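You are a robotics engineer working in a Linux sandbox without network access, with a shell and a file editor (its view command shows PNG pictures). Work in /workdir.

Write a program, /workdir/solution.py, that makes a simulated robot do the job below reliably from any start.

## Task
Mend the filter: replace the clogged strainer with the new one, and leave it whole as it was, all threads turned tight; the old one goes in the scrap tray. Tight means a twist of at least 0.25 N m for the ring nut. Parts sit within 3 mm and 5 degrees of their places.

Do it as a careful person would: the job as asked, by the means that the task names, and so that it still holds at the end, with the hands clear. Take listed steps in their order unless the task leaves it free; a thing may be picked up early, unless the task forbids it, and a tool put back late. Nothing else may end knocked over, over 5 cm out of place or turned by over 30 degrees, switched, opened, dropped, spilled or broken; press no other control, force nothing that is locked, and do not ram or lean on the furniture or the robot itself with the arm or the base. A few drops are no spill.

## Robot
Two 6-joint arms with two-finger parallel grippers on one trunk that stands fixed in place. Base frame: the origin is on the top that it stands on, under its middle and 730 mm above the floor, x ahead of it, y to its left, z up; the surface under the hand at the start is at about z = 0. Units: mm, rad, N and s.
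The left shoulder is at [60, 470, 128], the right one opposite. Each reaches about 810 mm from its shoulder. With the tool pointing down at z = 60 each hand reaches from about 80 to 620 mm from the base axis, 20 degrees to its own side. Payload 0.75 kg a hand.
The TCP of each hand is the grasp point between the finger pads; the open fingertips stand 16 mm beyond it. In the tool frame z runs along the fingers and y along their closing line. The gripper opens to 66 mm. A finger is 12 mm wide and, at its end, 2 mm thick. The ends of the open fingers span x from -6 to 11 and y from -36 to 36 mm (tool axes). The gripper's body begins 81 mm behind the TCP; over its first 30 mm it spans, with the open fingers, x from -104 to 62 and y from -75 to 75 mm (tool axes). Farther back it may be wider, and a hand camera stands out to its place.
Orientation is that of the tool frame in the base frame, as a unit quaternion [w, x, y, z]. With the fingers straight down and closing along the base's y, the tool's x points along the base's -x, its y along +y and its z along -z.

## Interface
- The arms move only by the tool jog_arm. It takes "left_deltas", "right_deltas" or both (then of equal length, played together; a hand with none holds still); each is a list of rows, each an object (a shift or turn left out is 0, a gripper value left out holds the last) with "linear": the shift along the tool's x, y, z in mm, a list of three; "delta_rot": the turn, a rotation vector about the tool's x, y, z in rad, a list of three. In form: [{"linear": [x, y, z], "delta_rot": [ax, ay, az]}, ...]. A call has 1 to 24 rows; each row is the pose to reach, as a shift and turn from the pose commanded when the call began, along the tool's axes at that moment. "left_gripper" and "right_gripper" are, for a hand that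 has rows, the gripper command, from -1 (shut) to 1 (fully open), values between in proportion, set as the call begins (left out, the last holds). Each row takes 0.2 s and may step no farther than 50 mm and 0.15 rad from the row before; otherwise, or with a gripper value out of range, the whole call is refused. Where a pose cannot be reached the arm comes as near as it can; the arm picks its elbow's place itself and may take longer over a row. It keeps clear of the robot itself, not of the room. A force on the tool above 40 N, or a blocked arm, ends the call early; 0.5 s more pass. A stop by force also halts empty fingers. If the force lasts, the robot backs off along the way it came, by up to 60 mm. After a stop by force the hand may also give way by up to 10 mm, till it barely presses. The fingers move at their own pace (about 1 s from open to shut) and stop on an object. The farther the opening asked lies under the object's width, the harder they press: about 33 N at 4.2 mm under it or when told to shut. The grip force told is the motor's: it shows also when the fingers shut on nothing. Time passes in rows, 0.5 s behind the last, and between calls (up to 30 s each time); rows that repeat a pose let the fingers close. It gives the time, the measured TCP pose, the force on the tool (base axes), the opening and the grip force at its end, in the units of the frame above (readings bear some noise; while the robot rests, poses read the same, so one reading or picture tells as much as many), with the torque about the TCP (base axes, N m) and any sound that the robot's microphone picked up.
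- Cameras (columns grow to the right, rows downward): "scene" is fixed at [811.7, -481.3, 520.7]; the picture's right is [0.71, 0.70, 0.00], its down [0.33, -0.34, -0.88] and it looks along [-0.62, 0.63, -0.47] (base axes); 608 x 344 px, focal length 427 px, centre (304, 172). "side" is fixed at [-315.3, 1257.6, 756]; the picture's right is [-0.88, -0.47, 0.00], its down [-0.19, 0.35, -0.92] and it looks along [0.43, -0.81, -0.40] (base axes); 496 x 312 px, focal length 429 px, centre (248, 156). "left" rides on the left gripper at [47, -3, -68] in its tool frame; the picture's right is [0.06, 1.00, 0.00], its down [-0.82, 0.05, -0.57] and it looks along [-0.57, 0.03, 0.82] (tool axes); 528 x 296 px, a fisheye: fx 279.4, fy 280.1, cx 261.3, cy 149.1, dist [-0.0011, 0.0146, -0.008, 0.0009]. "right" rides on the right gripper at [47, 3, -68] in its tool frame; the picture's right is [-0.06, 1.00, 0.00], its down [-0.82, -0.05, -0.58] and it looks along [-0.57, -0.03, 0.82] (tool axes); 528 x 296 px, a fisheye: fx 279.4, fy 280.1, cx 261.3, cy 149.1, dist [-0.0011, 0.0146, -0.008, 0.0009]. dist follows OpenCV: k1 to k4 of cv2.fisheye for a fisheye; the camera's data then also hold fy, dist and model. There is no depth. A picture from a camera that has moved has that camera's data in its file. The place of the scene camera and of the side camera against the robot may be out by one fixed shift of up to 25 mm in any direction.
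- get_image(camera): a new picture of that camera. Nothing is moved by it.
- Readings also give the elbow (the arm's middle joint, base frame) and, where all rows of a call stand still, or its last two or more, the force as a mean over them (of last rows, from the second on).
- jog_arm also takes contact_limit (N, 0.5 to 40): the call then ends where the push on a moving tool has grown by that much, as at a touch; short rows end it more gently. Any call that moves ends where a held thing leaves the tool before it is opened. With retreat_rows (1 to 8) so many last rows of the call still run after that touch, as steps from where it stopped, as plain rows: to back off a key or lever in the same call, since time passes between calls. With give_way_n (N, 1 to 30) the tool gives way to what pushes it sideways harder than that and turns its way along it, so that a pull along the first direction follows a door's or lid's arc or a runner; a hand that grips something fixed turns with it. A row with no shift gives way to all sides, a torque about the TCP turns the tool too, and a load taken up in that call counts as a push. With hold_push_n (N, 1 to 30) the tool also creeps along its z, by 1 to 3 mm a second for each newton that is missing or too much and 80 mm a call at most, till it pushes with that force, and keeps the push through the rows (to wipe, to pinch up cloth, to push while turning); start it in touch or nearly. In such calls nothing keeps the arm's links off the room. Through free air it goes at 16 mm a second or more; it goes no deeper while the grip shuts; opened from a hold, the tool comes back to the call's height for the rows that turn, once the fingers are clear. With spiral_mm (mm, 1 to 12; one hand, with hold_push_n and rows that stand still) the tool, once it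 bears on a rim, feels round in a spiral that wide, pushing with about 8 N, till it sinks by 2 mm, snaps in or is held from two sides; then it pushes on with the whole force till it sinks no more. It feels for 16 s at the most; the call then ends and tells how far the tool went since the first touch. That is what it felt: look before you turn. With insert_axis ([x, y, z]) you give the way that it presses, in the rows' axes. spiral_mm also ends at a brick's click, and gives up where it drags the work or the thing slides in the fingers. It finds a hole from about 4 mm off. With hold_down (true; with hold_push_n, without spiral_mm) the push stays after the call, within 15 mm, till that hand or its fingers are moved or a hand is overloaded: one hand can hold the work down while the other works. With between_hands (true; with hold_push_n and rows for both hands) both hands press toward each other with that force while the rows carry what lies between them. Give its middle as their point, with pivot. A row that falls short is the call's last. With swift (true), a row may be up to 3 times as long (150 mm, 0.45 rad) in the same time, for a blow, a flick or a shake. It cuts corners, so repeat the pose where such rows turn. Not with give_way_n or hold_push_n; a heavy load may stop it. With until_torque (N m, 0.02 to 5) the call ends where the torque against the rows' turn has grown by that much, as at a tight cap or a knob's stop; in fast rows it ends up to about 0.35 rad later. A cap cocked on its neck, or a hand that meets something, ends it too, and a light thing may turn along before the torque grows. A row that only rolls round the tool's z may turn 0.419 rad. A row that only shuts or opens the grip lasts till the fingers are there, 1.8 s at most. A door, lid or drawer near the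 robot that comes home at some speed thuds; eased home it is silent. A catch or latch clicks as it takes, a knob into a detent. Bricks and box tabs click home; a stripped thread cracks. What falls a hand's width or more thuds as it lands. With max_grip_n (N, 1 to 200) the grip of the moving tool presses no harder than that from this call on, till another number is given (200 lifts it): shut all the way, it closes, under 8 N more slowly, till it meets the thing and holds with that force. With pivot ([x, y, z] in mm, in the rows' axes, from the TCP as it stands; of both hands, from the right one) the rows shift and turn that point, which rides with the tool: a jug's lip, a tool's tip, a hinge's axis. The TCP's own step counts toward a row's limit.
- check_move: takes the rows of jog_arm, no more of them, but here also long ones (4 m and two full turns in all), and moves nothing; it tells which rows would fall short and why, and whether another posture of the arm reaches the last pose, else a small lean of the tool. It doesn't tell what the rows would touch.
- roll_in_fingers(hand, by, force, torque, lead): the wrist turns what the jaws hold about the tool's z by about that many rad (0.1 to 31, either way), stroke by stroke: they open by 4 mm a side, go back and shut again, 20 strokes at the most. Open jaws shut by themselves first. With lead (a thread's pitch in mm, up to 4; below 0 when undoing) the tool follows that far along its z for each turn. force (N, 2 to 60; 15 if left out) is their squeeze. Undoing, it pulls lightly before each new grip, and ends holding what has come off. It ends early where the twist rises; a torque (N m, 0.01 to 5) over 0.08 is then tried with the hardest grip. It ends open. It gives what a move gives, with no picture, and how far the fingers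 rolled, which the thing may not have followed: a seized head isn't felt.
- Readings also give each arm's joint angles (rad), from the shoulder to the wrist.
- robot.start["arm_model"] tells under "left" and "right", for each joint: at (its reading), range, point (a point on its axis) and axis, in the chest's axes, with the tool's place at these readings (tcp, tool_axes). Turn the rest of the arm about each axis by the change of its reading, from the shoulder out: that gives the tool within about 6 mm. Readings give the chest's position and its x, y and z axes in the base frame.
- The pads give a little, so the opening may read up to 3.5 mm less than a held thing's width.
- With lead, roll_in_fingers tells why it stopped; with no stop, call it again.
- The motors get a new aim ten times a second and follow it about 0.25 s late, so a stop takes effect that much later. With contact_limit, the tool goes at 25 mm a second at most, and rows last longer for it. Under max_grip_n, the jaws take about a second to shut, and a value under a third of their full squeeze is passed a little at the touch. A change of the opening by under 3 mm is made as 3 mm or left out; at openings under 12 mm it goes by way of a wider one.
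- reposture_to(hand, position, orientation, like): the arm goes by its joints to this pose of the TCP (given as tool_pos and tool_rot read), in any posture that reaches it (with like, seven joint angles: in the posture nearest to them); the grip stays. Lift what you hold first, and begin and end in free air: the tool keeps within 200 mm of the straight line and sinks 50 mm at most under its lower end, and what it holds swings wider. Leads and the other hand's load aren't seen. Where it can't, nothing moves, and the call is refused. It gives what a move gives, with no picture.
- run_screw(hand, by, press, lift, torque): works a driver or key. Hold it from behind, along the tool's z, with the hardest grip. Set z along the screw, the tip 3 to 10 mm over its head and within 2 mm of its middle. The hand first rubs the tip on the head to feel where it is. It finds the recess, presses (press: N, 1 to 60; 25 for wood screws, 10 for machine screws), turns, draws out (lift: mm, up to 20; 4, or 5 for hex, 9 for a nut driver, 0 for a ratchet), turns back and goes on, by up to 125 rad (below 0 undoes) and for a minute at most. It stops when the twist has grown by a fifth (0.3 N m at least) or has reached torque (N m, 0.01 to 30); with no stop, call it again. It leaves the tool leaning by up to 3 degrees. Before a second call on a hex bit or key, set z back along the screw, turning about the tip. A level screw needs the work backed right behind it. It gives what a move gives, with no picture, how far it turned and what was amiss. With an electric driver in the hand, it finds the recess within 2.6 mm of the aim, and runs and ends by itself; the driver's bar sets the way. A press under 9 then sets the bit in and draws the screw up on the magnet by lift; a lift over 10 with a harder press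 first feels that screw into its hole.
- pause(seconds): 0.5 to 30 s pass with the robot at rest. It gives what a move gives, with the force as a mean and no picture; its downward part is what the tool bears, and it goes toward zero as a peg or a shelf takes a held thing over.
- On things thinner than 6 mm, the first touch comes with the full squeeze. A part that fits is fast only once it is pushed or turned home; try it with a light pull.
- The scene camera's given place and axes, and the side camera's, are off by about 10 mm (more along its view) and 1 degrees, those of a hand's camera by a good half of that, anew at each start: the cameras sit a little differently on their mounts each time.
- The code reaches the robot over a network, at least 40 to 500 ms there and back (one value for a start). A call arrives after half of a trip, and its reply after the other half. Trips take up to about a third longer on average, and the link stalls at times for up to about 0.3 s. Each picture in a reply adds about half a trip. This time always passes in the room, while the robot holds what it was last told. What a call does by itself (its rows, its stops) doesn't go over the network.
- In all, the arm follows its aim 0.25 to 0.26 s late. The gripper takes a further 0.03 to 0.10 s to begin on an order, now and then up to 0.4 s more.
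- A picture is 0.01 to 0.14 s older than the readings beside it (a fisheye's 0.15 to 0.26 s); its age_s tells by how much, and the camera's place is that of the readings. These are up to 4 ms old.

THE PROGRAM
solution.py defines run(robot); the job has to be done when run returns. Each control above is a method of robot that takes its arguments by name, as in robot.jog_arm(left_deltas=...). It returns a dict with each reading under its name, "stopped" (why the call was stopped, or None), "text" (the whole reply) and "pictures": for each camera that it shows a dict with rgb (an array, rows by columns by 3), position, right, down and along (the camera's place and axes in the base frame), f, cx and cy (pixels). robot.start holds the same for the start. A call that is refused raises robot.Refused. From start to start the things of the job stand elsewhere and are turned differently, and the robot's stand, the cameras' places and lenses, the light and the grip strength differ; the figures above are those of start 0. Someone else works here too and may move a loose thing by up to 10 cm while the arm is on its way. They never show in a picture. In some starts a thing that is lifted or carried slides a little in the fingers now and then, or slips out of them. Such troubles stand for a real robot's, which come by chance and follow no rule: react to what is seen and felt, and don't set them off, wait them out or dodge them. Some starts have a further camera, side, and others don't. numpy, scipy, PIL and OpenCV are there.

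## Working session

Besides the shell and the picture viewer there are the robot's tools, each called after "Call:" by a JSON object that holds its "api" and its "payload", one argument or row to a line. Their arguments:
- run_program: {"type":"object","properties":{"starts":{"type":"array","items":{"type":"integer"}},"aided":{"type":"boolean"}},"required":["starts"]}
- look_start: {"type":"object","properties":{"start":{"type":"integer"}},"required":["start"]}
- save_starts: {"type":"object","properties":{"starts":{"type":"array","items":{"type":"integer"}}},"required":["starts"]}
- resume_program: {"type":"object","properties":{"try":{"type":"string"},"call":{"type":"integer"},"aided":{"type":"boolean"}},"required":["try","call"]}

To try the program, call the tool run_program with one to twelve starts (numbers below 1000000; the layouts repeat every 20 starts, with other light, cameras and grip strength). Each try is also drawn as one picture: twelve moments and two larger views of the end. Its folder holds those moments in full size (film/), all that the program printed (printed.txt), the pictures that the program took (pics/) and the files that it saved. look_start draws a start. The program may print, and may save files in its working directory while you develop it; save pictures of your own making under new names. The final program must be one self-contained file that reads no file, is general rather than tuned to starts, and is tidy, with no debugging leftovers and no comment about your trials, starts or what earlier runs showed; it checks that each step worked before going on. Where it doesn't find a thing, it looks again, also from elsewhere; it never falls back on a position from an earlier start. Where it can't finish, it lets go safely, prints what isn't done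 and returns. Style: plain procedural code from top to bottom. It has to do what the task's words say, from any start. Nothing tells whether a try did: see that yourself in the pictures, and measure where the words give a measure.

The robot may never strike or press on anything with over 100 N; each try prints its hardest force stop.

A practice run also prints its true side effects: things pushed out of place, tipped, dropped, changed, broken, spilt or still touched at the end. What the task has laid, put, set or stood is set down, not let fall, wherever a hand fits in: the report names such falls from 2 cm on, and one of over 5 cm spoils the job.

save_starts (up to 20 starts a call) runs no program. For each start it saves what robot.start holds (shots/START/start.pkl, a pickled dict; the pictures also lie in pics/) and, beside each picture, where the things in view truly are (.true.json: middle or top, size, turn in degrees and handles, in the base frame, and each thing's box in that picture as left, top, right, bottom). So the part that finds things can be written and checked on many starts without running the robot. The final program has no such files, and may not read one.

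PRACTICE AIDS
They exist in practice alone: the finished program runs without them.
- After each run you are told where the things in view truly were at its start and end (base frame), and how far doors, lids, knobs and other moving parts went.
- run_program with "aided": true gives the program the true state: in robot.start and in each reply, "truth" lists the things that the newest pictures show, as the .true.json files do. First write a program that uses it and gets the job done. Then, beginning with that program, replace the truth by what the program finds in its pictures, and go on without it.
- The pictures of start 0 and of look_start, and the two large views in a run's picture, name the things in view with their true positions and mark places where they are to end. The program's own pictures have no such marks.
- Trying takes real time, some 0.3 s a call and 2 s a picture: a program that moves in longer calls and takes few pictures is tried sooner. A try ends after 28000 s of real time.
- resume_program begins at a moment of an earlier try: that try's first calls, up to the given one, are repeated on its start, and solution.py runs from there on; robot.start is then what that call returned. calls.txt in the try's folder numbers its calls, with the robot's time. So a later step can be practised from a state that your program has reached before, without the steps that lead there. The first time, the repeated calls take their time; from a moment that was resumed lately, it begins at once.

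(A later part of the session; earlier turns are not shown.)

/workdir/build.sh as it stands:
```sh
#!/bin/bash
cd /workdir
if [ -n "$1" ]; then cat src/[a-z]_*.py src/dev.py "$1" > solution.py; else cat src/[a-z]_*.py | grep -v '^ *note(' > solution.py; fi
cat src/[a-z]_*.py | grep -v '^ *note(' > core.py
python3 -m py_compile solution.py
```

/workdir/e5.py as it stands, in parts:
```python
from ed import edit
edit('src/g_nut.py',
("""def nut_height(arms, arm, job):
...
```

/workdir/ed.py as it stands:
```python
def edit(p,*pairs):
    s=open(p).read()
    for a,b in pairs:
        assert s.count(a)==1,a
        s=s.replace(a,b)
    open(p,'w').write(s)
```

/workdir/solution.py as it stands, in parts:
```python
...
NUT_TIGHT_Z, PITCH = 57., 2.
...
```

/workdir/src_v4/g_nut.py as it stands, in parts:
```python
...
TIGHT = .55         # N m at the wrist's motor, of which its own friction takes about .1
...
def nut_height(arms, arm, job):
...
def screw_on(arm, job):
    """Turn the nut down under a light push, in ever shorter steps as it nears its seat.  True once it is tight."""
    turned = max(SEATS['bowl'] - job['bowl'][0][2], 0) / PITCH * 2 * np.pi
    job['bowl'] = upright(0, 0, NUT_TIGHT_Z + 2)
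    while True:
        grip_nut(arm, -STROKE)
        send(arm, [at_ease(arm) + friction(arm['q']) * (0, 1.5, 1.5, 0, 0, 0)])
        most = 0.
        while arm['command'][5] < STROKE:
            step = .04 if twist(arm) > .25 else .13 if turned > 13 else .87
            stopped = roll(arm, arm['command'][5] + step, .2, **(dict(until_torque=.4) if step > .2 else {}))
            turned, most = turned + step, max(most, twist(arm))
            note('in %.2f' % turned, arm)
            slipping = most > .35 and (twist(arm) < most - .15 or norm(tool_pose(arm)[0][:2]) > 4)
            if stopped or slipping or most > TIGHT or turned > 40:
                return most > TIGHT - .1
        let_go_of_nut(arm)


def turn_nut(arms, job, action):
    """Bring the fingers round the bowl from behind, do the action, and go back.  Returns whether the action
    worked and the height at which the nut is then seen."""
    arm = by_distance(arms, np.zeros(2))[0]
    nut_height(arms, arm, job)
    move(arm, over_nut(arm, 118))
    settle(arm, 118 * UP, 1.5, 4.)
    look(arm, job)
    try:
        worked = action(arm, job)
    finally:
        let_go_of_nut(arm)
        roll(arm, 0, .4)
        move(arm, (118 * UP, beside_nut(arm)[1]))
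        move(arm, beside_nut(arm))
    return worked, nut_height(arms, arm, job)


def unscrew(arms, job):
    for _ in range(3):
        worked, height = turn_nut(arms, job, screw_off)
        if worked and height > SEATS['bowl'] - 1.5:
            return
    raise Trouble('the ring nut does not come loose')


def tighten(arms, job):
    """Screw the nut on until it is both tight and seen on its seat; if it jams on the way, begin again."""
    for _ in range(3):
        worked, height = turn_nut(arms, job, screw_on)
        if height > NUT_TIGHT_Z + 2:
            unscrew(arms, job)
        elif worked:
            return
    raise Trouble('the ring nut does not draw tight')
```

Call:
{"api": "run_program", "payload": {
  "starts": [104,105,106,107,108,109,110,111,112,113,114,115]
}}

```text
start 104: the program ran to its end; ended at 718 s after 468 calls; force stops 0; side effects: none; picture: runs/032_start104/film.png
truly, at the start (base frame, mm): strainer middle [230.0, 219.0, 40.0], turned -7.0 degrees; swirl cap middle [275.0, 20.0, 132.0], turned -90.0 degrees; filter bowl middle [275.0, 20.0, 109.0], turned -90.0 degrees; ring nut middle [275.0, 20.0, 67.0], turned -90.0 degrees; clogged strainer middle [275.0, 20.0, 101.0], turned -90.0 degrees; scrap tray top [315.0, -195.0, 16.0], turned -90.0 degrees; filter head middle [275.0, 20.0, 49.0], turned -90.0 degrees; water filter job board middle [255.0, 20.0, 10.0], turned -90.0 degrees; scrap tray middle [315.0, -195.0, 26.0], turned -90.0 degrees; leaflet middle [537.0, 20.0, 133.0], turned -90.0 degrees
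truly, at the end (base frame, mm): strainer middle [275.0, 20.0, 101.0], turned -16.0 degrees; swirl cap middle [275.0, 19.0, 132.0], turned -106.0 degrees; filter bowl middle [275.0, 21.0, 109.0], turned -89.0 degrees; ring nut middle [275.0, 20.0, 67.0], turned -93.0 degrees; clogged strainer middle [316.0, -194.0, 44.0], turned -110.0 degrees; scrap tray top [315.0, -195.0, 16.0], turned -90.0 degrees; scrap tray middle [315.0, -195.0, 26.0], turned -90.0 degrees; filter head middle [275.0, 20.0, 49.0], turned -90.0 degrees; water filter job board middle [255.0, 20.0, 10.0], turned -90.0 degrees

start 105: the program ran to its end; ended at 598 s after 501 calls; force stops 0; side effects: none; picture: runs/032_start105/film.png
truly, at the start (base frame, mm): strainer middle [242.0, 124.0, 40.0], turned -46.0 degrees; swirl cap middle [275.0, -30.0, 132.0], turned -90.0 degrees; filter bowl middle [275.0, -30.0, 109.0], turned -90.0 degrees; ring nut middle [275.0, -30.0, 67.0], turned -90.0 degrees; clogged strainer middle [275.0, -30.0, 101.0], turned -90.0 degrees; scrap tray top [315.0, -245.0, 16.0], turned -90.0 degrees; scrap tray middle [315.0, -245.0, 26.0], turned -90.0 degrees; filter head middle [275.0, -30.0, 49.0], turned -90.0 degrees; leaflet middle [543.0, -20.0, 133.0], turned -90.0 degrees; water filter job board middle [255.0, -30.0, 10.0], turned -90.0 degrees
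truly, at the end (base frame, mm): strainer middle [276.0, -30.0, 101.0], turned -51.0 degrees; swirl cap middle [276.0, -30.0, 132.0], turned -86.0 degrees; filter bowl middle [275.0, -30.0, 109.0], turned -91.0 degrees; ring nut middle [275.0, -30.0, 67.0], turned -99.0 degrees; clogged strainer middle [316.0, -243.0, 44.0], turned -113.0 degrees; scrap tray top [315.0, -245.0, 16.0], turned -90.0 degrees; scrap tray middle [315.0, -245.0, 26.0], turned -90.0 degrees; filter head middle [275.0, -30.0, 49.0], turned -90.0 degrees; water filter job board middle [255.0, -30.0, 10.0], turned -90.0 degrees

start 106: the program ran to its end; ended at 711 s after 445 calls; force stops 0; side effects: none; picture: runs/032_start106/film.png
truly, at the start (base frame, mm): strainer middle [364.0, 204.0, 40.0], turned -144.0 degrees; swirl cap middle [325.0, 20.0, 132.0], turned -90.0 degrees; filter bowl middle [325.0, 20.0, 109.0], turned -90.0 degrees; ring nut middle [325.0, 20.0, 67.0], turned -90.0 degrees; clogged strainer middle [325.0, 20.0, 101.0], turned -90.0 degrees; scrap tray top [365.0, -195.0, 16.0], turned -90.0 degrees; scrap tray middle [365.0, -195.0, 26.0], turned -90.0 degrees; filter head middle [325.0, 20.0, 49.0], turned -90.0 degrees; water filter job board middle [305.0, 20.0, 10.0], turned -90.0 degrees; leaflet middle [587.0, 20.0, 133.0], turned -90.0 degrees
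truly, at the end (base frame, mm): strainer middle [325.0, 19.0, 101.0], turned -169.0 degrees; swirl cap middle [325.0, 19.0, 132.0], turned -77.0 degrees; filter bowl middle [325.0, 20.0, 109.0], turned -90.0 degrees; ring nut middle [325.0, 20.0, 67.0], turned -108.0 degrees; clogged strainer middle [367.0, -194.0, 44.0], turned -109.0 degrees; scrap tray top [365.0, -195.0, 16.0], turned -90.0 degrees; scrap tray middle [365.0, -195.0, 26.0], turned -90.0 degrees; filter head middle [325.0, 20.0, 49.0], turned -90.0 degrees; water filter job board middle [305.0, 20.0, 10.0], turned -90.0 degrees

start 107: the program ran to its end; ended at 614 s after 444 calls; force stops 0; side effects: none; picture: runs/032_start107/film.png
truly, at the start (base frame, mm): strainer middle [397.0, 154.0, 40.0], turned 137.0 degrees; swirl cap middle [375.0, 20.0, 132.0], turned -90.0 degrees; filter bowl middle [375.0, 20.0, 109.0], turned -90.0 degrees; ring nut middle [375.0, 20.0, 67.0], turned -90.0 degrees; clogged strainer middle [375.0, 20.0, 101.0], turned -90.0 degrees; scrap tray top [415.0, -195.0, 16.0], turned -90.0 degrees; filter head middle [375.0, 20.0, 49.0], turned -90.0 degrees; scrap tray middle [415.0, -195.0, 26.0], turned -90.0 degrees; water filter job board middle [355.0, 20.0, 10.0], turned -90.0 degrees; leaflet middle [637.0, 20.0, 133.0], turned -90.0 degrees
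truly, at the end (base frame, mm): strainer middle [376.0, 20.0, 101.0], turned 127.0 degrees; swirl cap middle [376.0, 20.0, 132.0], turned -136.0 degrees; filter bowl middle [375.0, 20.0, 109.0], turned -93.0 degrees; ring nut middle [375.0, 20.0, 67.0], turned -105.0 degrees; clogged strainer middle [416.0, -194.0, 44.0], turned -109.0 degrees; scrap tray top [415.0, -195.0, 16.0], turned -90.0 degrees; scrap tray middle [415.0, -195.0, 26.0], turned -90.0 degrees; filter head middle [375.0, 20.0, 49.0], turned -90.0 degrees; water filter job board middle [355.0, 20.0, 10.0], turned -90.0 degrees

start 108: the program ran to its end; ended at 589 s after 478 calls; force stops 0; side effects: none; picture: runs/032_start108/film.png
truly, at the start (base frame, mm): strainer middle [324.0, 172.0, 40.0], turned -21.0 degrees; swirl cap middle [375.0, 20.0, 132.0], turned -90.0 degrees; filter bowl middle [375.0, 20.0, 109.0], turned -90.0 degrees; ring nut middle [375.0, 20.0, 67.0], turned -90.0 degrees; clogged strainer middle [375.0, 20.0, 101.0], turned -90.0 degrees; scrap tray top [415.0, -195.0, 16.0], turned -90.0 degrees; filter head middle [375.0, 20.0, 49.0], turned -90.0 degrees; scrap tray middle [415.0, -195.0, 26.0], turned -90.0 degrees; water filter job board middle [355.0, 20.0, 10.0], turned -90.0 degrees; leaflet middle [640.0, -1.0, 133.0], turned -91.0 degrees
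truly, at the end (base frame, mm): strainer middle [375.0, 20.0, 101.0], turned -35.0 degrees; swirl cap middle [374.0, 20.0, 132.0], turned -87.0 degrees; filter bowl middle [375.0, 21.0, 109.0], turned -101.0 degrees; ring nut middle [375.0, 20.0, 67.0], turned -121.0 degrees; clogged strainer middle [417.0, -194.0, 44.0], turned -109.0 degrees; scrap tray top [415.0, -195.0, 16.0], turned -90.0 degrees; scrap tray middle [415.0, -195.0, 26.0], turned -90.0 degrees; filter head middle [375.0, 20.0, 49.0], turned -90.0 degrees

start 109: the program ran to its end; ended at 709 s after 453 calls; force stops 0; side effects: none; picture: runs/032_start109/film.png
truly, at the start (base frame, mm): strainer middle [307.0, 85.0, 40.0], turned -106.0 degrees; swirl cap middle [275.0, -30.0, 132.0], turned -90.0 degrees; filter bowl middle [275.0, -30.0, 109.0], turned -90.0 degrees; ring nut middle [275.0, -30.0, 67.0], turned -90.0 degrees; clogged strainer middle [275.0, -30.0, 101.0], turned -90.0 degrees; scrap tray top [315.0, -245.0, 16.0], turned -90.0 degrees; filter head middle [275.0, -30.0, 49.0], turned -90.0 degrees; water filter job board middle [255.0, -30.0, 10.0], turned -90.0 degrees; scrap tray middle [315.0, -245.0, 26.0], turned -90.0 degrees; leaflet middle [537.0, -30.0, 133.0], turned -90.0 degrees
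truly, at the end (base frame, mm): strainer middle [275.0, -30.0, 101.0], turned -116.0 degrees; swirl cap middle [275.0, -30.0, 132.0], turned -94.0 degrees; filter bowl middle [275.0, -31.0, 109.0], turned -95.0 degrees; ring nut middle [275.0, -31.0, 67.0], turned -114.0 degrees; clogged strainer middle [317.0, -243.0, 44.0], turned -113.0 degrees; scrap tray top [316.0, -245.0, 16.0], turned -90.0 degrees; scrap tray middle [316.0, -245.0, 26.0], turned -90.0 degrees; filter head middle [275.0, -31.0, 49.0], turned -90.0 degrees; water filter job board middle [255.0, -30.0, 10.0], turned -90.0 degrees

start 110: the program ran to its end; ended at 765 s after 488 calls; force stops 0; side effects: none; picture: runs/032_start110/film.png
truly, at the start (base frame, mm): strainer middle [198.0, 169.0, 40.0], turned -135.0 degrees; swirl cap middle [275.0, 20.0, 132.0], turned -90.0 degrees; filter bowl middle [275.0, 20.0, 109.0], turned -90.0 degrees; ring nut middle [275.0, 20.0, 67.0], turned -90.0 degrees; clogged strainer middle [275.0, 20.0, 101.0], turned -90.0 degrees; scrap tray top [315.0, -195.0, 16.0], turned -90.0 degrees; scrap tray middle [315.0, -195.0, 26.0], turned -90.0 degrees; filter head middle [275.0, 20.0, 49.0], turned -90.0 degrees; water filter job board middle [255.0, 20.0, 10.0], turned -90.0 degrees; leaflet middle [537.0, 20.0, 133.0], turned -90.0 degrees
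truly, at the end (base frame, mm): strainer middle [275.0, 20.0, 101.0], turned -136.0 degrees; swirl cap middle [276.0, 19.0, 132.0], turned -97.0 degrees; filter bowl middle [275.0, 21.0, 109.0], turned -80.0 degrees; ring nut middle [275.0, 20.0, 67.0], turned -97.0 degrees; clogged strainer middle [315.0, -194.0, 44.0], turned -112.0 degrees; scrap tray top [315.0, -195.0, 16.0], turned -90.0 degrees; scrap tray middle [315.0, -195.0, 26.0], turned -90.0 degrees; filter head middle [275.0, 20.0, 49.0], turned -90.0 degrees; water filter job board middle [255.0, 20.0, 10.0], turned -90.0 degrees

start 111: the program ran to its end; ended at 573 s after 438 calls; force stops 0; side effects: none; picture: runs/032_start111/film.png
truly, at the start (base frame, mm): strainer middle [465.0, -91.0, 40.0], turned -34.0 degrees; swirl cap middle [375.0, -80.0, 132.0], turned -90.0 degrees; filter bowl middle [375.0, -80.0, 109.0], turned -90.0 degrees; ring nut middle [375.0, -80.0, 67.0], turned -90.0 degrees; clogged strainer middle [375.0, -80.0, 101.0], turned -90.0 degrees; scrap tray top [415.0, -295.0, 16.0], turned -90.0 degrees; filter head middle [375.0, -80.0, 49.0], turned -90.0 degrees; scrap tray middle [415.0, -295.0, 26.0], turned -90.0 degrees; water filter job board middle [355.0, -80.0, 10.0], turned -90.0 degrees; leaflet middle [637.0, -80.0, 133.0], turned -90.0 degrees
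truly, at the end (base frame, mm): strainer middle [375.0, -80.0, 101.0], turned -26.0 degrees; swirl cap middle [376.0, -79.0, 132.0], turned -93.0 degrees; filter bowl middle [375.0, -80.0, 109.0], turned -89.0 degrees; ring nut middle [375.0, -80.0, 67.0], turned -108.0 degrees; clogged strainer middle [417.0, -294.0, 44.0], turned -113.0 degrees; scrap tray top [415.0, -295.0, 16.0], turned -90.0 degrees; scrap tray middle [415.0, -295.0, 26.0], turned -90.0 degrees; filter head middle [375.0, -80.0, 49.0], turned -90.0 degrees; water filter job board middle [355.0, -80.0, 10.0], turned -90.0 degrees

start 112: the program ran to its end; ended at 600 s after 456 calls; force stops 0; side effects: none; picture: runs/032_start112/film.png
truly, at the start (base frame, mm): strainer middle [409.0, 159.0, 40.0], turned 155.0 degrees; swirl cap middle [325.0, 70.0, 132.0], turned -90.0 degrees; filter bowl middle [325.0, 70.0, 109.0], turned -90.0 degrees; ring nut middle [325.0, 70.0, 67.0], turned -90.0 degrees; clogged strainer middle [325.0, 70.0, 101.0], turned -90.0 degrees; scrap tray top [365.0, -145.0, 16.0], turned -90.0 degrees; filter head middle [325.0, 70.0, 49.0], turned -90.0 degrees; scrap tray middle [365.0, -145.0, 26.0], turned -90.0 degrees; water filter job board middle [305.0, 70.0, 10.0], turned -90.0 degrees; leaflet middle [587.0, 70.0, 133.0], turned -90.0 degrees
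truly, at the end (base frame, mm): strainer middle [325.0, 69.0, 101.0], turned 140.0 degrees; swirl cap middle [325.0, 69.0, 132.0], turned -91.0 degrees; filter bowl middle [325.0, 70.0, 109.0], turned -102.0 degrees; ring nut middle [325.0, 70.0, 67.0], turned -123.0 degrees; clogged strainer middle [367.0, -144.0, 44.0], turned -91.0 degrees; scrap tray top [365.0, -145.0, 16.0], turned -90.0 degrees; scrap tray middle [365.0, -145.0, 26.0], turned -90.0 degrees; filter head middle [325.0, 70.0, 49.0], turned -90.0 degrees; water filter job board middle [305.0, 70.0, 10.0], turned -90.0 degrees

start 113: the program ran to its end; ended at 681 s after 450 calls; force stops 0; side effects: none; picture: runs/032_start113/film.png
truly, at the start (base frame, mm): strainer middle [338.0, 242.0, 40.0], turned -152.0 degrees; swirl cap middle [275.0, 20.0, 132.0], turned -90.0 degrees; filter bowl middle [275.0, 20.0, 109.0], turned -90.0 degrees; ring nut middle [275.0, 20.0, 67.0], turned -90.0 degrees; clogged strainer middle [275.0, 20.0, 101.0], turned -90.0 degrees; scrap tray top [315.0, -195.0, 16.0], turned -90.0 degrees; scrap tray middle [315.0, -195.0, 26.0], turned -90.0 degrees; filter head middle [275.0, 20.0, 49.0], turned -90.0 degrees; leaflet middle [537.0, 20.0, 133.0], turned -90.0 degrees; water filter job board middle [255.0, 20.0, 10.0], turned -90.0 degrees
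truly, at the end (base frame, mm): strainer middle [275.0, 20.0, 101.0], turned -177.0 degrees; swirl cap middle [275.0, 20.0, 132.0], turned -92.0 degrees; filter bowl middle [275.0, 21.0, 109.0], turned -90.0 degrees; ring nut middle [274.0, 21.0, 67.0], turned -91.0 degrees; clogged strainer middle [316.0, -194.0, 44.0], turned -111.0 degrees; scrap tray top [315.0, -195.0, 16.0], turned -90.0 degrees; scrap tray middle [315.0, -195.0, 26.0], turned -90.0 degrees; filter head middle [274.0, 21.0, 49.0], turned -90.0 degrees; water filter job board middle [255.0, 20.0, 10.0], turned -90.0 degrees

start 114: the program ran to its end; ended at 589 s after 456 calls; force stops 0; side effects: none; picture: runs/032_start114/film.png
truly, at the start (base frame, mm): strainer middle [457.0, 68.0, 40.0], turned -71.0 degrees; swirl cap middle [375.0, 70.0, 132.0], turned -90.0 degrees; filter bowl middle [375.0, 70.0, 109.0], turned -90.0 degrees; ring nut middle [375.0, 70.0, 67.0], turned -90.0 degrees; clogged strainer middle [375.0, 70.0, 101.0], turned -90.0 degrees; scrap tray top [415.0, -145.0, 16.0], turned -90.0 degrees; scrap tray middle [415.0, -145.0, 26.0], turned -90.0 degrees; filter head middle [375.0, 70.0, 49.0], turned -90.0 degrees; water filter job board middle [355.0, 70.0, 10.0], turned -90.0 degrees; leaflet middle [637.0, 70.0, 133.0], turned -90.0 degrees
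truly, at the end (base frame, mm): strainer middle [375.0, 70.0, 101.0], turned -77.0 degrees; swirl cap middle [375.0, 70.0, 132.0], turned -66.0 degrees; filter bowl middle [375.0, 71.0, 109.0], turned -97.0 degrees; ring nut middle [375.0, 70.0, 67.0], turned -117.0 degrees; clogged strainer middle [416.0, -144.0, 44.0], turned -108.0 degrees; scrap tray top [415.0, -145.0, 16.0], turned -90.0 degrees; scrap tray middle [415.0, -145.0, 26.0], turned -90.0 degrees; filter head middle [375.0, 70.0, 49.0], turned -90.0 degrees; water filter job board middle [355.0, 70.0, 10.0], turned -90.0 degrees

start 115: the program ran to its end; ended at 650 s after 454 calls; force stops 0; side effects: none; picture: runs/032_start115/film.png
truly, at the start (base frame, mm): strainer middle [321.0, 186.0, 40.0], turned 142.0 degrees; swirl cap middle [275.0, -30.0, 132.0], turned -90.0 degrees; filter bowl middle [275.0, -30.0, 109.0], turned -90.0 degrees; ring nut middle [275.0, -30.0, 67.0], turned -90.0 degrees; clogged strainer middle [275.0, -30.0, 101.0], turned -90.0 degrees; scrap tray top [315.0, -245.0, 16.0], turned -90.0 degrees; scrap tray middle [315.0, -245.0, 26.0], turned -90.0 degrees; filter head middle [275.0, -30.0, 49.0], turned -90.0 degrees; water filter job board middle [255.0, -30.0, 10.0], turned -90.0 degrees; leaflet middle [541.0, -37.0, 133.0], turned -91.0 degrees
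truly, at the end (base frame, mm): strainer middle [275.0, -30.0, 101.0], turned 124.0 degrees; swirl cap middle [274.0, -30.0, 132.0], turned -91.0 degrees; filter bowl middle [275.0, -30.0, 109.0], turned -92.0 degrees; ring nut middle [275.0, -30.0, 67.0], turned -96.0 degrees; clogged strainer middle [317.0, -244.0, 44.0], turned -113.0 degrees; scrap tray top [315.0, -245.0, 16.0], turned -90.0 degrees; scrap tray middle [315.0, -245.0, 26.0], turned -90.0 degrees; filter head middle [275.0, -30.0, 49.0], turned -90.0 degrees; water filter job board middle [255.0, -30.0, 10.0], turned -90.0 degrees
```

View /workdir/runs/032_start113/film.png

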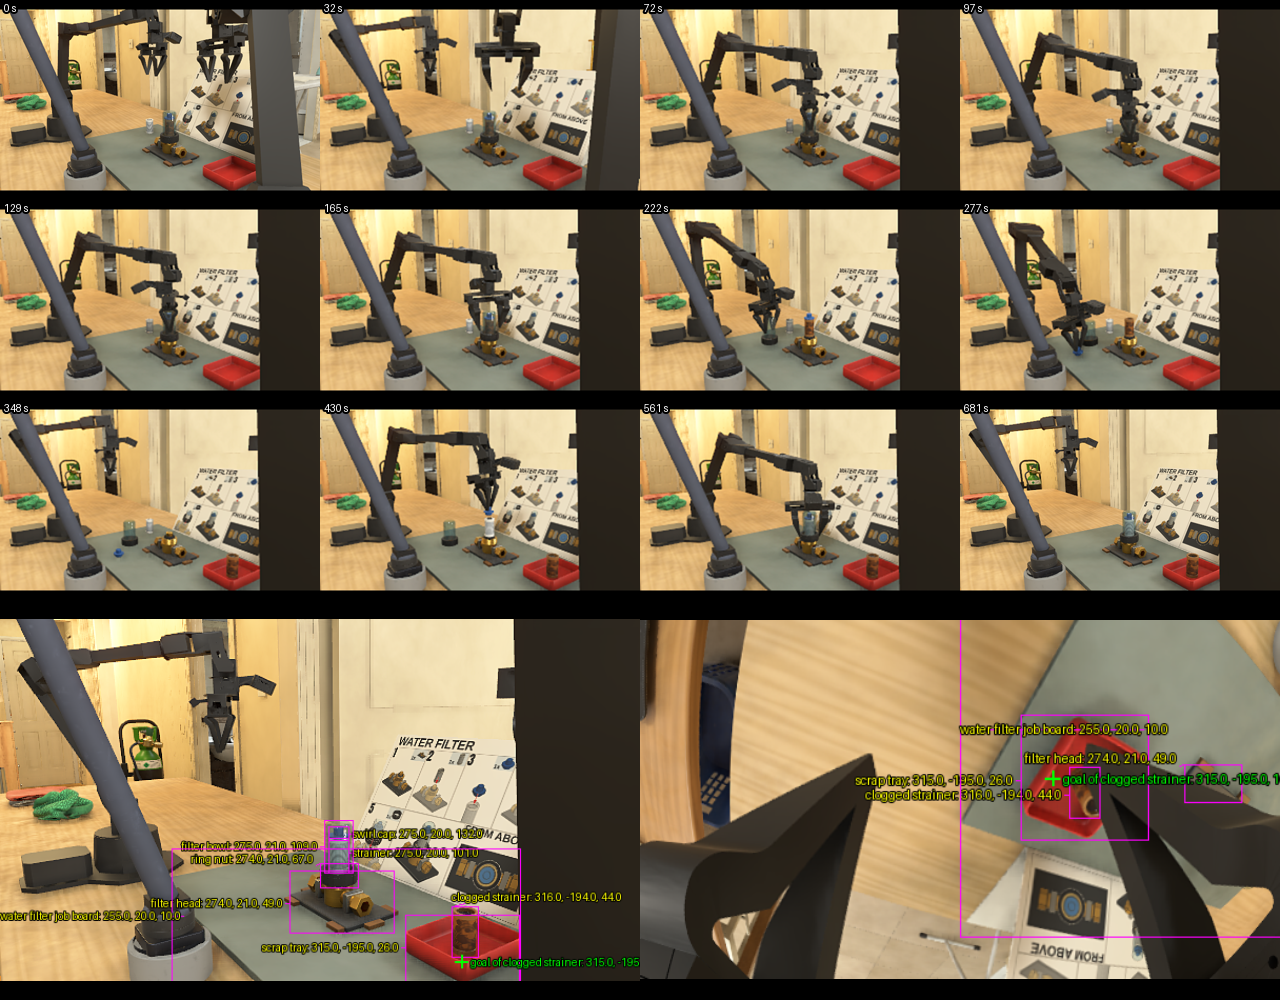

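```bash
cd /workdir && ls runs/032_start113 runs/032_start113/film && for s in 104 105 106 107 108 109 110 111 112 113 114 115; do echo "$s: [$(cat runs/032_start$s/printed.txt)] pics $(ls runs/032_start$s/pics | grep -c png)"; done; tail -40 runs/032_start113/calls.txt | cut -c1-260
```

```text
runs/032_start113:
calls.txt
film
film.png
pics
printed.txt
solution.py

runs/032_start113/film:
00_0s.png
01_32s.png
02_72s.png
03_97s.png
04_129s.png
05_165s.png
06_222s.png
07_277s.png
08_348s.png
09_430s.png
10_561s.png
11_681s.png
104: [] pics 55
105: [] pics 55
106: [] pics 58
107: [] pics 55
108: [] pics 60
109: [] pics 55
110: [] pics 67
111: [] pics 55
112: [] pics 56
113: [] pics 55
114: [] pics 56
115: [] pics 55
411 631.6 s jog_arm
412 632.6 s jog_arm
413 633.7 s jog_arm
414 634.7 s jog_arm
415 635.7 s jog_arm
416 636.8 s jog_arm
417 637.7 s jog_arm
418 638.8 s jog_arm
419 639.8 s jog_arm
420 640.8 s jog_arm
421 641.8 s jog_arm
422 642.8 s jog_arm
423 643.8 s jog_arm
424 644.9 s jog_arm
425 645.9 s jog_arm
426 647.1 s jog_arm
427 648.1 s jog_arm
428 649.1 s jog_arm
429 650.2 s jog_arm
430 651.2 s jog_arm
431 652.4 s jog_arm
432 653.4 s jog_arm
433 654.5 s jog_arm
434 655.5 s jog_arm
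435 656.5 s jog_arm
436 657.6 s jog_arm
437 658.6 s jog_arm
438 659.7 s jog_arm
439 660.7 s jog_arm
440 661.7 s jog_arm
441 663.5 s jog_arm
442 665.1 s jog_arm
443 666.9 s jog_arm
444 668.5 s jog_arm
445 670.9 s jog_arm
446 672.3 s jog_arm
447 672.6 s get_image
448 678.5 s jog_arm
449 679.5 s jog_arm
450 681.3 s jog_arm
```

```bash
cd /workdir && for s in 92 93 94 95 96 97 98 99 100 101 102 103; do echo "== $s"; grep -E '^#[0-9]+ in ' runs/031_start$s/log.txt | tail -9 | sed -E 's/lag \[[^]]*\]//; s/at \[[^]]*\]//' | cut -c1-150; done
```

```text
== 92
#412 in 19.14 q5 0.77  M 0.05  w 55.4 bowl[ 0.0  0.0 57.6] y-54 t0 glass[ 0.0  0.0 67.0] y-91 t0
#413 in 19.27 q5 0.90  M 0.04  w 55.4 bowl[ 0.0  0.0 57.6] y-61 t0 glass[ 0.0  0.0 67.0] y-91 t0
#414 in 19.40 q5 1.03  M 0.03  w 55.4 bowl[ 0.0  0.0 57.6] y-69 t0 glass[ 0.0  0.0 67.0] y-91 t0
#415 in 19.53 q5 1.16  M -0.01  w 55.4 bowl[ 0.0  0.0 57.6] y-76 t0 glass[ 0.0  0.0 67.0] y-91 t0
#416 in 19.66 q5 1.29  M 0.05  w 55.4 bowl[ 0.0  0.0 57.6] y-84 t0 glass[ 0.0  0.0 67.0] y-91 t0
#417 in 19.79 q5 1.41  M 0.14  w 55.4 bowl[ 0.0  0.0 57.6] y-90 t0 glass[ 0.0  0.0 67.0] y-91 t0
#418 in 19.92 q5 1.51  M 0.39  w 55.4 bowl[ 0.0  0.0 56.6] y-96 t0 glass[ 0.0  0.0 67.0] y-91 t0
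#419 in 19.96 q5 1.55  M 0.45  w 55.4 bowl[ 0.0  0.0 56.6] y-98 t0 glass[ 0.0  0.0 67.0] y-91 t0
#420 in 20.00 q5 1.58  M 0.55  w 55.4 bowl[ 0.0  0.0 56.6] y-100 t0 glass[ 0.0  0.0 67.0] y-91 t0
== 93
#433 in 20.39 q5 1.03  M 0.05  w 55.4 bowl[ 0.0 -1.0 57.6] y-82 t0 glass[ 0.0 -1.0 67.0] y-93 t0
#434 in 20.52 q5 1.16  M 0.08  w 55.4 bowl[ 0.0 -1.0 57.6] y-90 t0 glass[ 0.0 -1.0 67.0] y-93 t0
#435 in 20.65 q5 1.29  M 0.03  w 55.4 bowl[ 0.0 -1.0 57.6] y-97 t0 glass[ 0.0 -1.0 67.0] y-93 t0
#436 in 20.78 q5 1.41  M 0.11  w 55.4 bowl[ 0.0 -1.0 57.6] y-105 t0 glass[ 0.0 -1.0 67.0] y-93 t0
#437 in 20.91 q5 1.54  M 0.06  w 55.4 bowl[ 0.0 -1.0 57.6] y-112 t0 glass[ 0.0 -1.0 67.0] y-93 t0
#438 in 21.04 q5 1.65  M 0.30  w 55.4 bowl[ 0.0 -1.0 56.6] y-118 t0 glass[ 0.0 -1.0 67.0] y-93 t0
#439 in 21.08 q5 1.68  M 0.34  w 55.4 bowl[ 0.0 -1.0 56.6] y-120 t0 glass[ 0.0 -1.0 67.0] y-93 t0
#440 in 21.12 q5 1.71  M 0.41  w 55.4 bowl[ 0.0 -1.0 56.6] y-122 t0 glass[ 0.0 -1.0 67.0] y-93 t0
#441 in 21.16 q5 1.75  M 0.53  w 55.4 bowl[ 0.0 -1.0 56.6] y-124 t0 glass[ 0.0 -1.0 67.0] y-93 t0
== 94
#415 in 18.90 q5 0.64  M 0.05  w 55.6 bowl[ 0.0  0.0 57.6] y-42 t0 glass[ 0.0  0.0 67.0] y-93 t0
#416 in 19.03 q5 0.77  M 0.03  w 55.6 bowl[ 0.0  0.0 57.6] y-50 t0 glass[ 0.0  0.0 67.0] y-93 t0
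#417 in 19.16 q5 0.90  M 0.09  w 55.6 bowl[ 0.0  0.0 57.6] y-57 t0 glass[ 0.0  0.0 67.0] y-93 t0
#418 in 19.29 q5 1.03  M 0.06  w 55.6 bowl[ 0.0  0.0 57.6] y-65 t0 glass[ 0.0  0.0 67.0] y-93 t0
#419 in 19.42 q5 1.16  M 0.07  w 55.6 bowl[ 0.0  0.0 57.6] y-72 t0 glass[ 0.0  0.0 67.0] y-93 t0
#420 in 19.55 q5 1.29  M 0.09  w 55.6 bowl[ 0.0  0.0 57.6] y-79 t0 glass[ 0.0  0.0 67.0] y-93 t0
#421 in 19.68 q5 1.40  M 0.17  w 55.6 bowl[ 0.0  0.0 56.6] y-86 t0 glass[ 0.0  0.0 67.0] y-93 t0
#422 in 19.81 q5 1.51  M 0.40  w 55.6 bowl[ 0.0  0.0 56.6] y-92 t0 glass[ 0.0  0.0 67.0] y-93 t0
#423 in 19.85 q5 1.54  M 0.51  w 55.6 bowl[ 0.0  0.0 56.6] y-94 t0 glass[ 0.0  0.0 67.0] y-93 t0
== 95
#418 in 19.23 q5 0.66  M 0.07  w 55.4 bowl[-1.0 -1.0 57.6] y-44 t0 glass[-1.0 -1.0 67.0] y-91 t0
#419 in 19.36 q5 0.79  M 0.10  w 55.4 bowl[-1.0 -1.0 57.6] y-51 t0 glass[-1.0 -1.0 67.0] y-91 t0
#420 in 19.49 q5 0.92  M 0.07  w 55.4 bowl[-1.0 -1.0 57.6] y-58 t0 glass[-1.0 -1.0 67.0] y-91 t0
#421 in 19.62 q5 1.05  M 0.08  w 55.4 bowl[-1.0 -1.0 57.6] y-66 t0 glass[-1.0 -1.0 67.0] y-91 t0
#422 in 19.75 q5 1.18  M 0.06  w 55.4 bowl[-1.0 -1.0 57.6] y-73 t0 glass[-1.0 -1.0 67.0] y-91 t0
#423 in 19.88 q5 1.31  M 0.15  w 55.4 bowl[-1.0 -1.0 57.6] y-81 t0 glass[-1.0 -1.0 67.0] y-91 t0
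#424 in 20.01 q5 1.42  M 0.26  w 55.4 bowl[-1.0 -1.0 56.6] y-87 t0 glass[-1.0 -1.0 67.0] y-91 t0
#425 in 20.14 q5 1.53  M 0.47  w 55.4 bowl[-1.0 -1.0 56.6] y-93 t0 glass[-1.0 -1.0 67.0] y-91 t0
#426 in 20.18 q5 1.56  M 0.59  w 55.4 bowl[-1.0 -1.0 56.6] y-95 t0 glass[-1.0 -1.0 67.0] y-91 t0
== 96
#457 in 20.32 q5 0.76  M 0.09  w 55.4 bowl[ 0.0  0.0 57.6] y-4 t0 glass[ 0.0  1.0 67.0] y-81 t0
#458 in 20.45 q5 0.89  M 0.14  w 55.4 bowl[ 0.0  0.0 57.6] y-11 t0 glass[ 0.0  1.0 67.0] y-81 t0
#459 in 20.58 q5 1.02  M 0.06  w 55.4 bowl[ 0.0  0.0 57.6] y-19 t0 glass[ 0.0  1.0 67.0] y-81 t0
#460 in 20.71 q5 1.15  M 0.10  w 55.4 bowl[ 0.0  0.0 57.6] y-26 t0 glass[ 0.0  1.0 67.0] y-81 t0
#461 in 20.84 q5 1.27  M 0.10  w 55.4 bowl[ 0.0  0.0 57.6] y-33 t0 glass[ 0.0  0.0 67.0] y-81 t0
#462 in 20.97 q5 1.39  M 0.28  w 55.4 bowl[ 0.0  0.0 56.6] y-40 t0 glass[ 0.0  0.0 67.0] y-81 t0
#463 in 21.01 q5 1.42  M 0.32  w 55.4 bowl[ 0.0  0.0 56.6] y-42 t0 glass[ 0.0  0.0 67.0] y-81 t0
#464 in 21.05 q5 1.45  M 0.37  w 55.4 bowl[ 0.0  0.0 56.6] y-43 t0 glass[ 0.0  0.0 67.0] y-81 t0
#465 in 21.09 q5 1.48  M 0.59  w 55.4 bowl[ 0.0  0.0 56.6] y-45 t0 glass[ 0.0  0.0 67.0] y-81 t0
== 97
#460 in 20.51 q5 0.77  M 0.02  w 55.6 bowl[ 0.0  0.0 57.6] y-63 t0 glass[ 0.0  1.0 67.0] y-83 t0
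#461 in 20.64 q5 0.90  M 0.08  w 55.6 bowl[ 0.0  0.0 57.6] y-70 t0 glass[ 0.0  1.0 67.0] y-83 t0
#462 in 20.77 q5 1.03  M 0.01  w 55.6 bowl[ 0.0  0.0 57.6] y-78 t0 glass[ 0.0  1.0 67.0] y-83 t0
#463 in 20.90 q5 1.16  M 0.04  w 55.6 bowl[ 0.0  1.0 57.6] y-85 t0 glass[ 0.0  1.0 67.0] y-83 t0
#464 in 21.03 q5 1.27  M 0.22  w 55.6 bowl[ 0.0  1.0 56.6] y-92 t0 glass[ 0.0  1.0 67.0] y-83 t0
#465 in 21.07 q5 1.31  M 0.26  w 55.6 bowl[ 0.0  1.0 56.6] y-94 t0 glass[ 0.0  1.0 67.0] y-83 t0
#466 in 21.11 q5 1.34  M 0.34  w 55.6 bowl[ 0.0  1.0 56.6] y-96 t0 glass[ 0.0  1.0 67.0] y-83 t0
#467 in 21.15 q5 1.37  M 0.39  w 55.6 bowl[ 0.0  1.0 56.6] y-97 t0 glass[ 0.0  1.0 67.0] y-83 t0
#468 in 21.19 q5 1.40  M 0.52  w 55.6 bowl[ 0.0  1.0 56.6] y-99 t0 glass[ 0.0  1.0 67.0] y-83 t0
== 98
#431 in 20.20 q5 0.90  M 0.08  w 55.4 bowl[ 0.0  0.0 57.6] y-62 t0 glass[ 0.0  1.0 67.0] y-94 t0
#432 in 20.33 q5 1.04  M 0.07  w 55.4 bowl[ 0.0  0.0 57.6] y-70 t0 glass[ 0.0  1.0 67.0] y-94 t0
#433 in 20.46 q5 1.17  M 0.05  w 55.4 bowl[ 0.0  0.0 57.6] y-77 t0 glass[ 0.0  1.0 67.0] y-94 t0
#434 in 20.59 q5 1.29  M 0.04  w 55.4 bowl[ 0.0  0.0 57.6] y-84 t0 glass[ 0.0  1.0 67.0] y-94 t0
#435 in 20.72 q5 1.43  M 0.06  w 55.4 bowl[ 0.0  0.0 57.6] y-92 t0 glass[ 0.0  1.0 67.0] y-94 t0
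#436 in 20.85 q5 1.54  M 0.14  w 55.4 bowl[ 0.0  0.0 57.6] y-99 t0 glass[ 0.0  1.0 67.0] y-94 t0
#437 in 20.98 q5 1.66  M 0.35  w 55.4 bowl[ 0.0  0.0 56.6] y-105 t0 glass[ 0.0  1.0 67.0] y-94 t0
#438 in 21.02 q5 1.68  M 0.43  w 55.4 bowl[ 0.0  0.0 56.6] y-107 t0 glass[ 0.0  1.0 67.0] y-94 t0
#439 in 21.06 q5 1.71  M 0.52  w 55.4 bowl[ 0.0  0.0 56.6] y-108 t0 glass[ 0.0  1.0 67.0] y-94 t0
== 99
#479 in 22.27 q5 0.90  M 0.03  w 57.1 bowl[ 0.0  0.0 57.6] y-54 t0 glass[-1.0 -1.0 67.0] y-90 t0
#480 in 22.40 q5 1.03  M 0.09  w 57.1 bowl[ 0.0  0.0 57.6] y-61 t0 glass[-1.0 -1.0 67.0] y-90 t0
#481 in 22.53 q5 1.16  M 0.09  w 57.1 bowl[ 0.0  0.0 57.6] y-69 t0 glass[-1.0 -1.0 67.0] y-90 t0
#482 in 22.66 q5 1.29  M 0.11  w 57.1 bowl[ 0.0  0.0 57.6] y-76 t0 glass[-1.0 -1.0 67.0] y-90 t0
#483 in 22.79 q5 1.42  M 0.03  w 57.1 bowl[ 0.0  0.0 57.6] y-84 t0 glass[-1.0 -1.0 67.0] y-90 t0
#484 in 22.92 q5 1.54  M 0.17  w 57.1 bowl[ 0.0  0.0 57.6] y-90 t0 glass[-1.0 -1.0 67.0] y-90 t0
#485 in 23.05 q5 1.65  M 0.33  w 57.1 bowl[ 0.0  0.0 56.6] y-97 t0 glass[-1.0 -1.0 67.0] y-90 t0
#486 in 23.09 q5 1.68  M 0.48  w 57.1 bowl[ 0.0  0.0 56.6] y-99 t0 glass[-1.0 -1.0 67.0] y-90 t0
#487 in 23.13 q5 1.71  M 0.51  w 57.1 bowl[ 0.0  0.0 56.6] y-100 t0 glass[-1.0 -1.0 67.0] y-90 t0
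== 100
#488 in 21.18 q5 0.77  M 0.06  w 55.4 bowl[ 0.0  0.0 57.6] y-53 t0 glass[ 0.0  0.0 67.0] y-91 t0
#489 in 21.31 q5 0.90  M 0.11  w 55.4 bowl[ 0.0  0.0 57.6] y-60 t0 glass[ 0.0  0.0 67.0] y-91 t0
#490 in 21.44 q5 1.03  M 0.08  w 55.4 bowl[ 0.0  0.0 57.6] y-67 t0 glass[ 0.0  0.0 67.0] y-91 t0
#491 in 21.57 q5 1.17  M 0.05  w 55.4 bowl[ 0.0  0.0 57.6] y-75 t0 glass[ 0.0  0.0 67.0] y-91 t0
#492 in 21.70 q5 1.29  M 0.12  w 55.4 bowl[ 0.0  0.0 57.6] y-82 t0 glass[ 0.0  0.0 67.0] y-91 t0
#493 in 21.83 q5 1.39  M 0.30  w 55.4 bowl[ 0.0 -1.0 56.6] y-88 t0 glass[ 0.0  0.0 67.0] y-92 t0
#494 in 21.87 q5 1.43  M 0.34  w 55.4 bowl[ 0.0 -1.0 56.6] y-90 t0 glass[ 0.0  0.0 67.0] y-92 t0
#495 in 21.91 q5 1.46  M 0.43  w 55.4 bowl[ 0.0  0.0 56.6] y-92 t0 glass[ 0.0  0.0 67.0] y-92 t0
#496 in 21.95 q5 1.49  M 0.55  w 55.4 bowl[ 0.0  0.0 56.6] y-93 t0 glass[ 0.0  0.0 67.0] y-92 t0
== 101
#431 in 20.96 q5 1.03  M 0.08  w 56.1 bowl[ 0.0  0.0 57.6] y-71 t0 glass[ 0.0  0.0 67.0] y-90 t0
#432 in 21.09 q5 1.17  M 0.06  w 56.1 bowl[ 0.0  0.0 57.6] y-79 t0 glass[ 0.0  0.0 67.0] y-90 t0
#433 in 21.22 q5 1.30  M 0.08  w 56.1 bowl[ 0.0  0.0 57.6] y-87 t0 glass[ 0.0  0.0 67.0] y-90 t0
#434 in 21.35 q5 1.43  M 0.08  w 56.1 bowl[ 0.0  0.0 57.6] y-94 t0 glass[ 0.0  0.0 67.0] y-90 t0
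#435 in 21.48 q5 1.54  M 0.26  w 56.1 bowl[ 0.0  0.0 56.6] y-100 t0 glass[ 0.0  0.0 67.0] y-90 t0
#436 in 21.52 q5 1.58  M 0.33  w 56.1 bowl[ 0.0  0.0 56.6] y-103 t0 glass[ 0.0  0.0 67.0] y-91 t0
#437 in 21.56 q5 1.61  M 0.45  w 56.1 bowl[ 0.0  0.0 56.6] y-104 t0 glass[ 0.0  0.0 67.0] y-91 t0
#438 in 21.60 q5 1.64  M 0.52  w 56.1 bowl[ 0.0  0.0 56.6] y-106 t0 glass[ 0.0  0.0 67.0] y-91 t0
#439 in 21.64 q5 1.67  M 0.57  w 56.1 bowl[ 0.0  0.0 56.6] y-107 t0 glass[ 0.0  0.0 67.0] y-91 t0
== 102
#442 in 20.02 q5 1.03  M 0.10  w 55.4 bowl[ 0.0  0.0 57.6] y-66 t0 glass[ 0.0  1.0 67.0] y-93 t0
#443 in 20.15 q5 1.16  M 0.06  w 55.4 bowl[ 0.0  0.0 57.6] y-73 t0 glass[ 0.0  1.0 67.0] y-93 t0
#444 in 20.28 q5 1.29  M 0.03  w 55.4 bowl[ 0.0  0.0 57.6] y-81 t0 glass[ 0.0  1.0 67.0] y-93 t0
#445 in 20.41 q5 1.42  M 0.03  w 55.4 bowl[ 0.0  0.0 57.6] y-88 t0 glass[ 0.0  1.0 67.0] y-93 t0
#446 in 20.54 q5 1.55  M 0.06  w 55.4 bowl[ 0.0  0.0 57.6] y-95 t0 glass[ 0.0  1.0 67.0] y-93 t0
#447 in 20.67 q5 1.67  M 0.14  w 55.4 bowl[ 0.0  0.0 57.6] y-102 t0 glass[ 0.0  1.0 67.0] y-93 t0
#448 in 20.80 q5 1.78  M 0.32  w 55.4 bowl[ 0.0  0.0 56.6] y-108 t0 glass[ 0.0  1.0 67.0] y-93 t0
#449 in 20.84 q5 1.81  M 0.47  w 55.4 bowl[ 0.0  0.0 56.6] y-110 t0 glass[ 0.0  1.0 67.0] y-93 t0
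#450 in 20.88 q5 1.84  M 0.56  w 55.4 bowl[ 0.0  0.0 56.6] y-112 t0 glass[ 0.0  1.0 67.0] y-93 t0
== 103
#481 in 20.88 q5 1.16  M 0.07  w 55.4 bowl[ 0.0  0.0 57.6] y-73 t0 glass[ 1.0  0.0 67.0] y-91 t0
#482 in 21.01 q5 1.30  M 0.11  w 55.4 bowl[ 0.0  0.0 57.6] y-81 t0 glass[ 1.0  0.0 67.0] y-91 t0
#483 in 21.14 q5 1.43  M 0.08  w 55.4 bowl[ 0.0  0.0 57.6] y-88 t0 glass[ 1.0  0.0 67.0] y-91 t0
#484 in 21.27 q5 1.55  M 0.10  w 55.4 bowl[ 0.0  0.0 57.6] y-95 t0 glass[ 1.0  0.0 67.0] y-91 t0
#485 in 21.40 q5 1.67  M 0.25  w 55.4 bowl[ 0.0  0.0 56.6] y-102 t0 glass[ 1.0  0.0 67.0] y-91 t0
#486 in 21.44 q5 1.70  M 0.28  w 55.4 bowl[ 0.0  0.0 56.6] y-104 t0 glass[ 1.0  0.0 67.0] y-91 t0
#487 in 21.48 q5 1.73  M 0.34  w 55.4 bowl[ 0.0  0.0 56.6] y-106 t0 glass[ 1.0  0.0 67.0] y-91 t0
#488 in 21.52 q5 1.76  M 0.47  w 55.4 bowl[ 0.0  0.0 56.6] y-108 t0 glass[ 1.0  0.0 67.0] y-91 t0
#489 in 21.56 q5 1.80  M 0.58  w 55.4 bowl[ 0.0  0.0 56.6] y-109 t0 glass[ 1.0  0.0 67.0] y-91 t0
```

```bash
cd /workdir && cp solution.py final_v1.py && python3 - <<'EOF'
from ed import edit
edit('src/g_nut.py',
 ('''    """Turn the nut down under a light push, in ever shorter steps as it nears its seat.  True once it is tight."""''',
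  '''    """Turn the nut down under a light push, in ever shorter steps as it nears its seat.  Returns the twist reached."""'''),
 ("                return most > TIGHT - .1\n","                return most\n"),
 ('''do the action, and go back.  Returns whether the action
    worked and the height at which the nut is then seen."""''','''do the action, and go back.  Returns the action's result
    and the height at which the nut is then seen."""'''),
 ("        worked = action(arm, job)\n","        result = action(arm, job)\n"),
 ("    return worked, nut_height(arms, arm, job)","    return result, nut_height(arms, arm, job)"),
 ("""        worked, height = turn_nut(arms, job, screw_on)
        if height > NUT_TIGHT_Z + 2:
            unscrew(arms, job)
        elif worked:
            return
""","""        reached, height = turn_nut(arms, job, screw_on)
        if height > NUT_TIGHT_Z + 2:
            unscrew(arms, job)
        elif reached > TIGHT - .1:
            print(f'The ring nut is on its seat, tightened with {reached:.2f} N m.')
            return
"""))
EOF
./build.sh && diff final_v1.py solution.py; awk 'length>120' solution.py
```

```text
1260c1260
<     """Turn the nut down under a light push, in ever shorter steps as it nears its seat.  True once it is tight."""
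---
>     """Turn the nut down under a light push, in ever shorter steps as it nears its seat.  Returns the twist reached."""
1273c1273
<                 return most > TIGHT - .1
---
>                 return most
1278,1279c1278,1279
<     """Bring the fingers round the bowl from behind, do the action, and go back.  Returns whether the action
<     worked and the height at which the nut is then seen."""
---
>     """Bring the fingers round the bowl from behind, do the action, and go back.  Returns the action's result
>     and the height at which the nut is then seen."""
1286c1286
<         worked = action(arm, job)
---
>         result = action(arm, job)
1292c1292
<     return worked, nut_height(arms, arm, job)
---
>     return result, nut_height(arms, arm, job)
1306c1306
<         worked, height = turn_nut(arms, job, screw_on)
---
>         reached, height = turn_nut(arms, job, screw_on)
1309c1309,1310
<         elif worked:
---
>         elif reached > TIGHT - .1:
>             print(f'The ring nut is on its seat, tightened with {reached:.2f} N m.')
```

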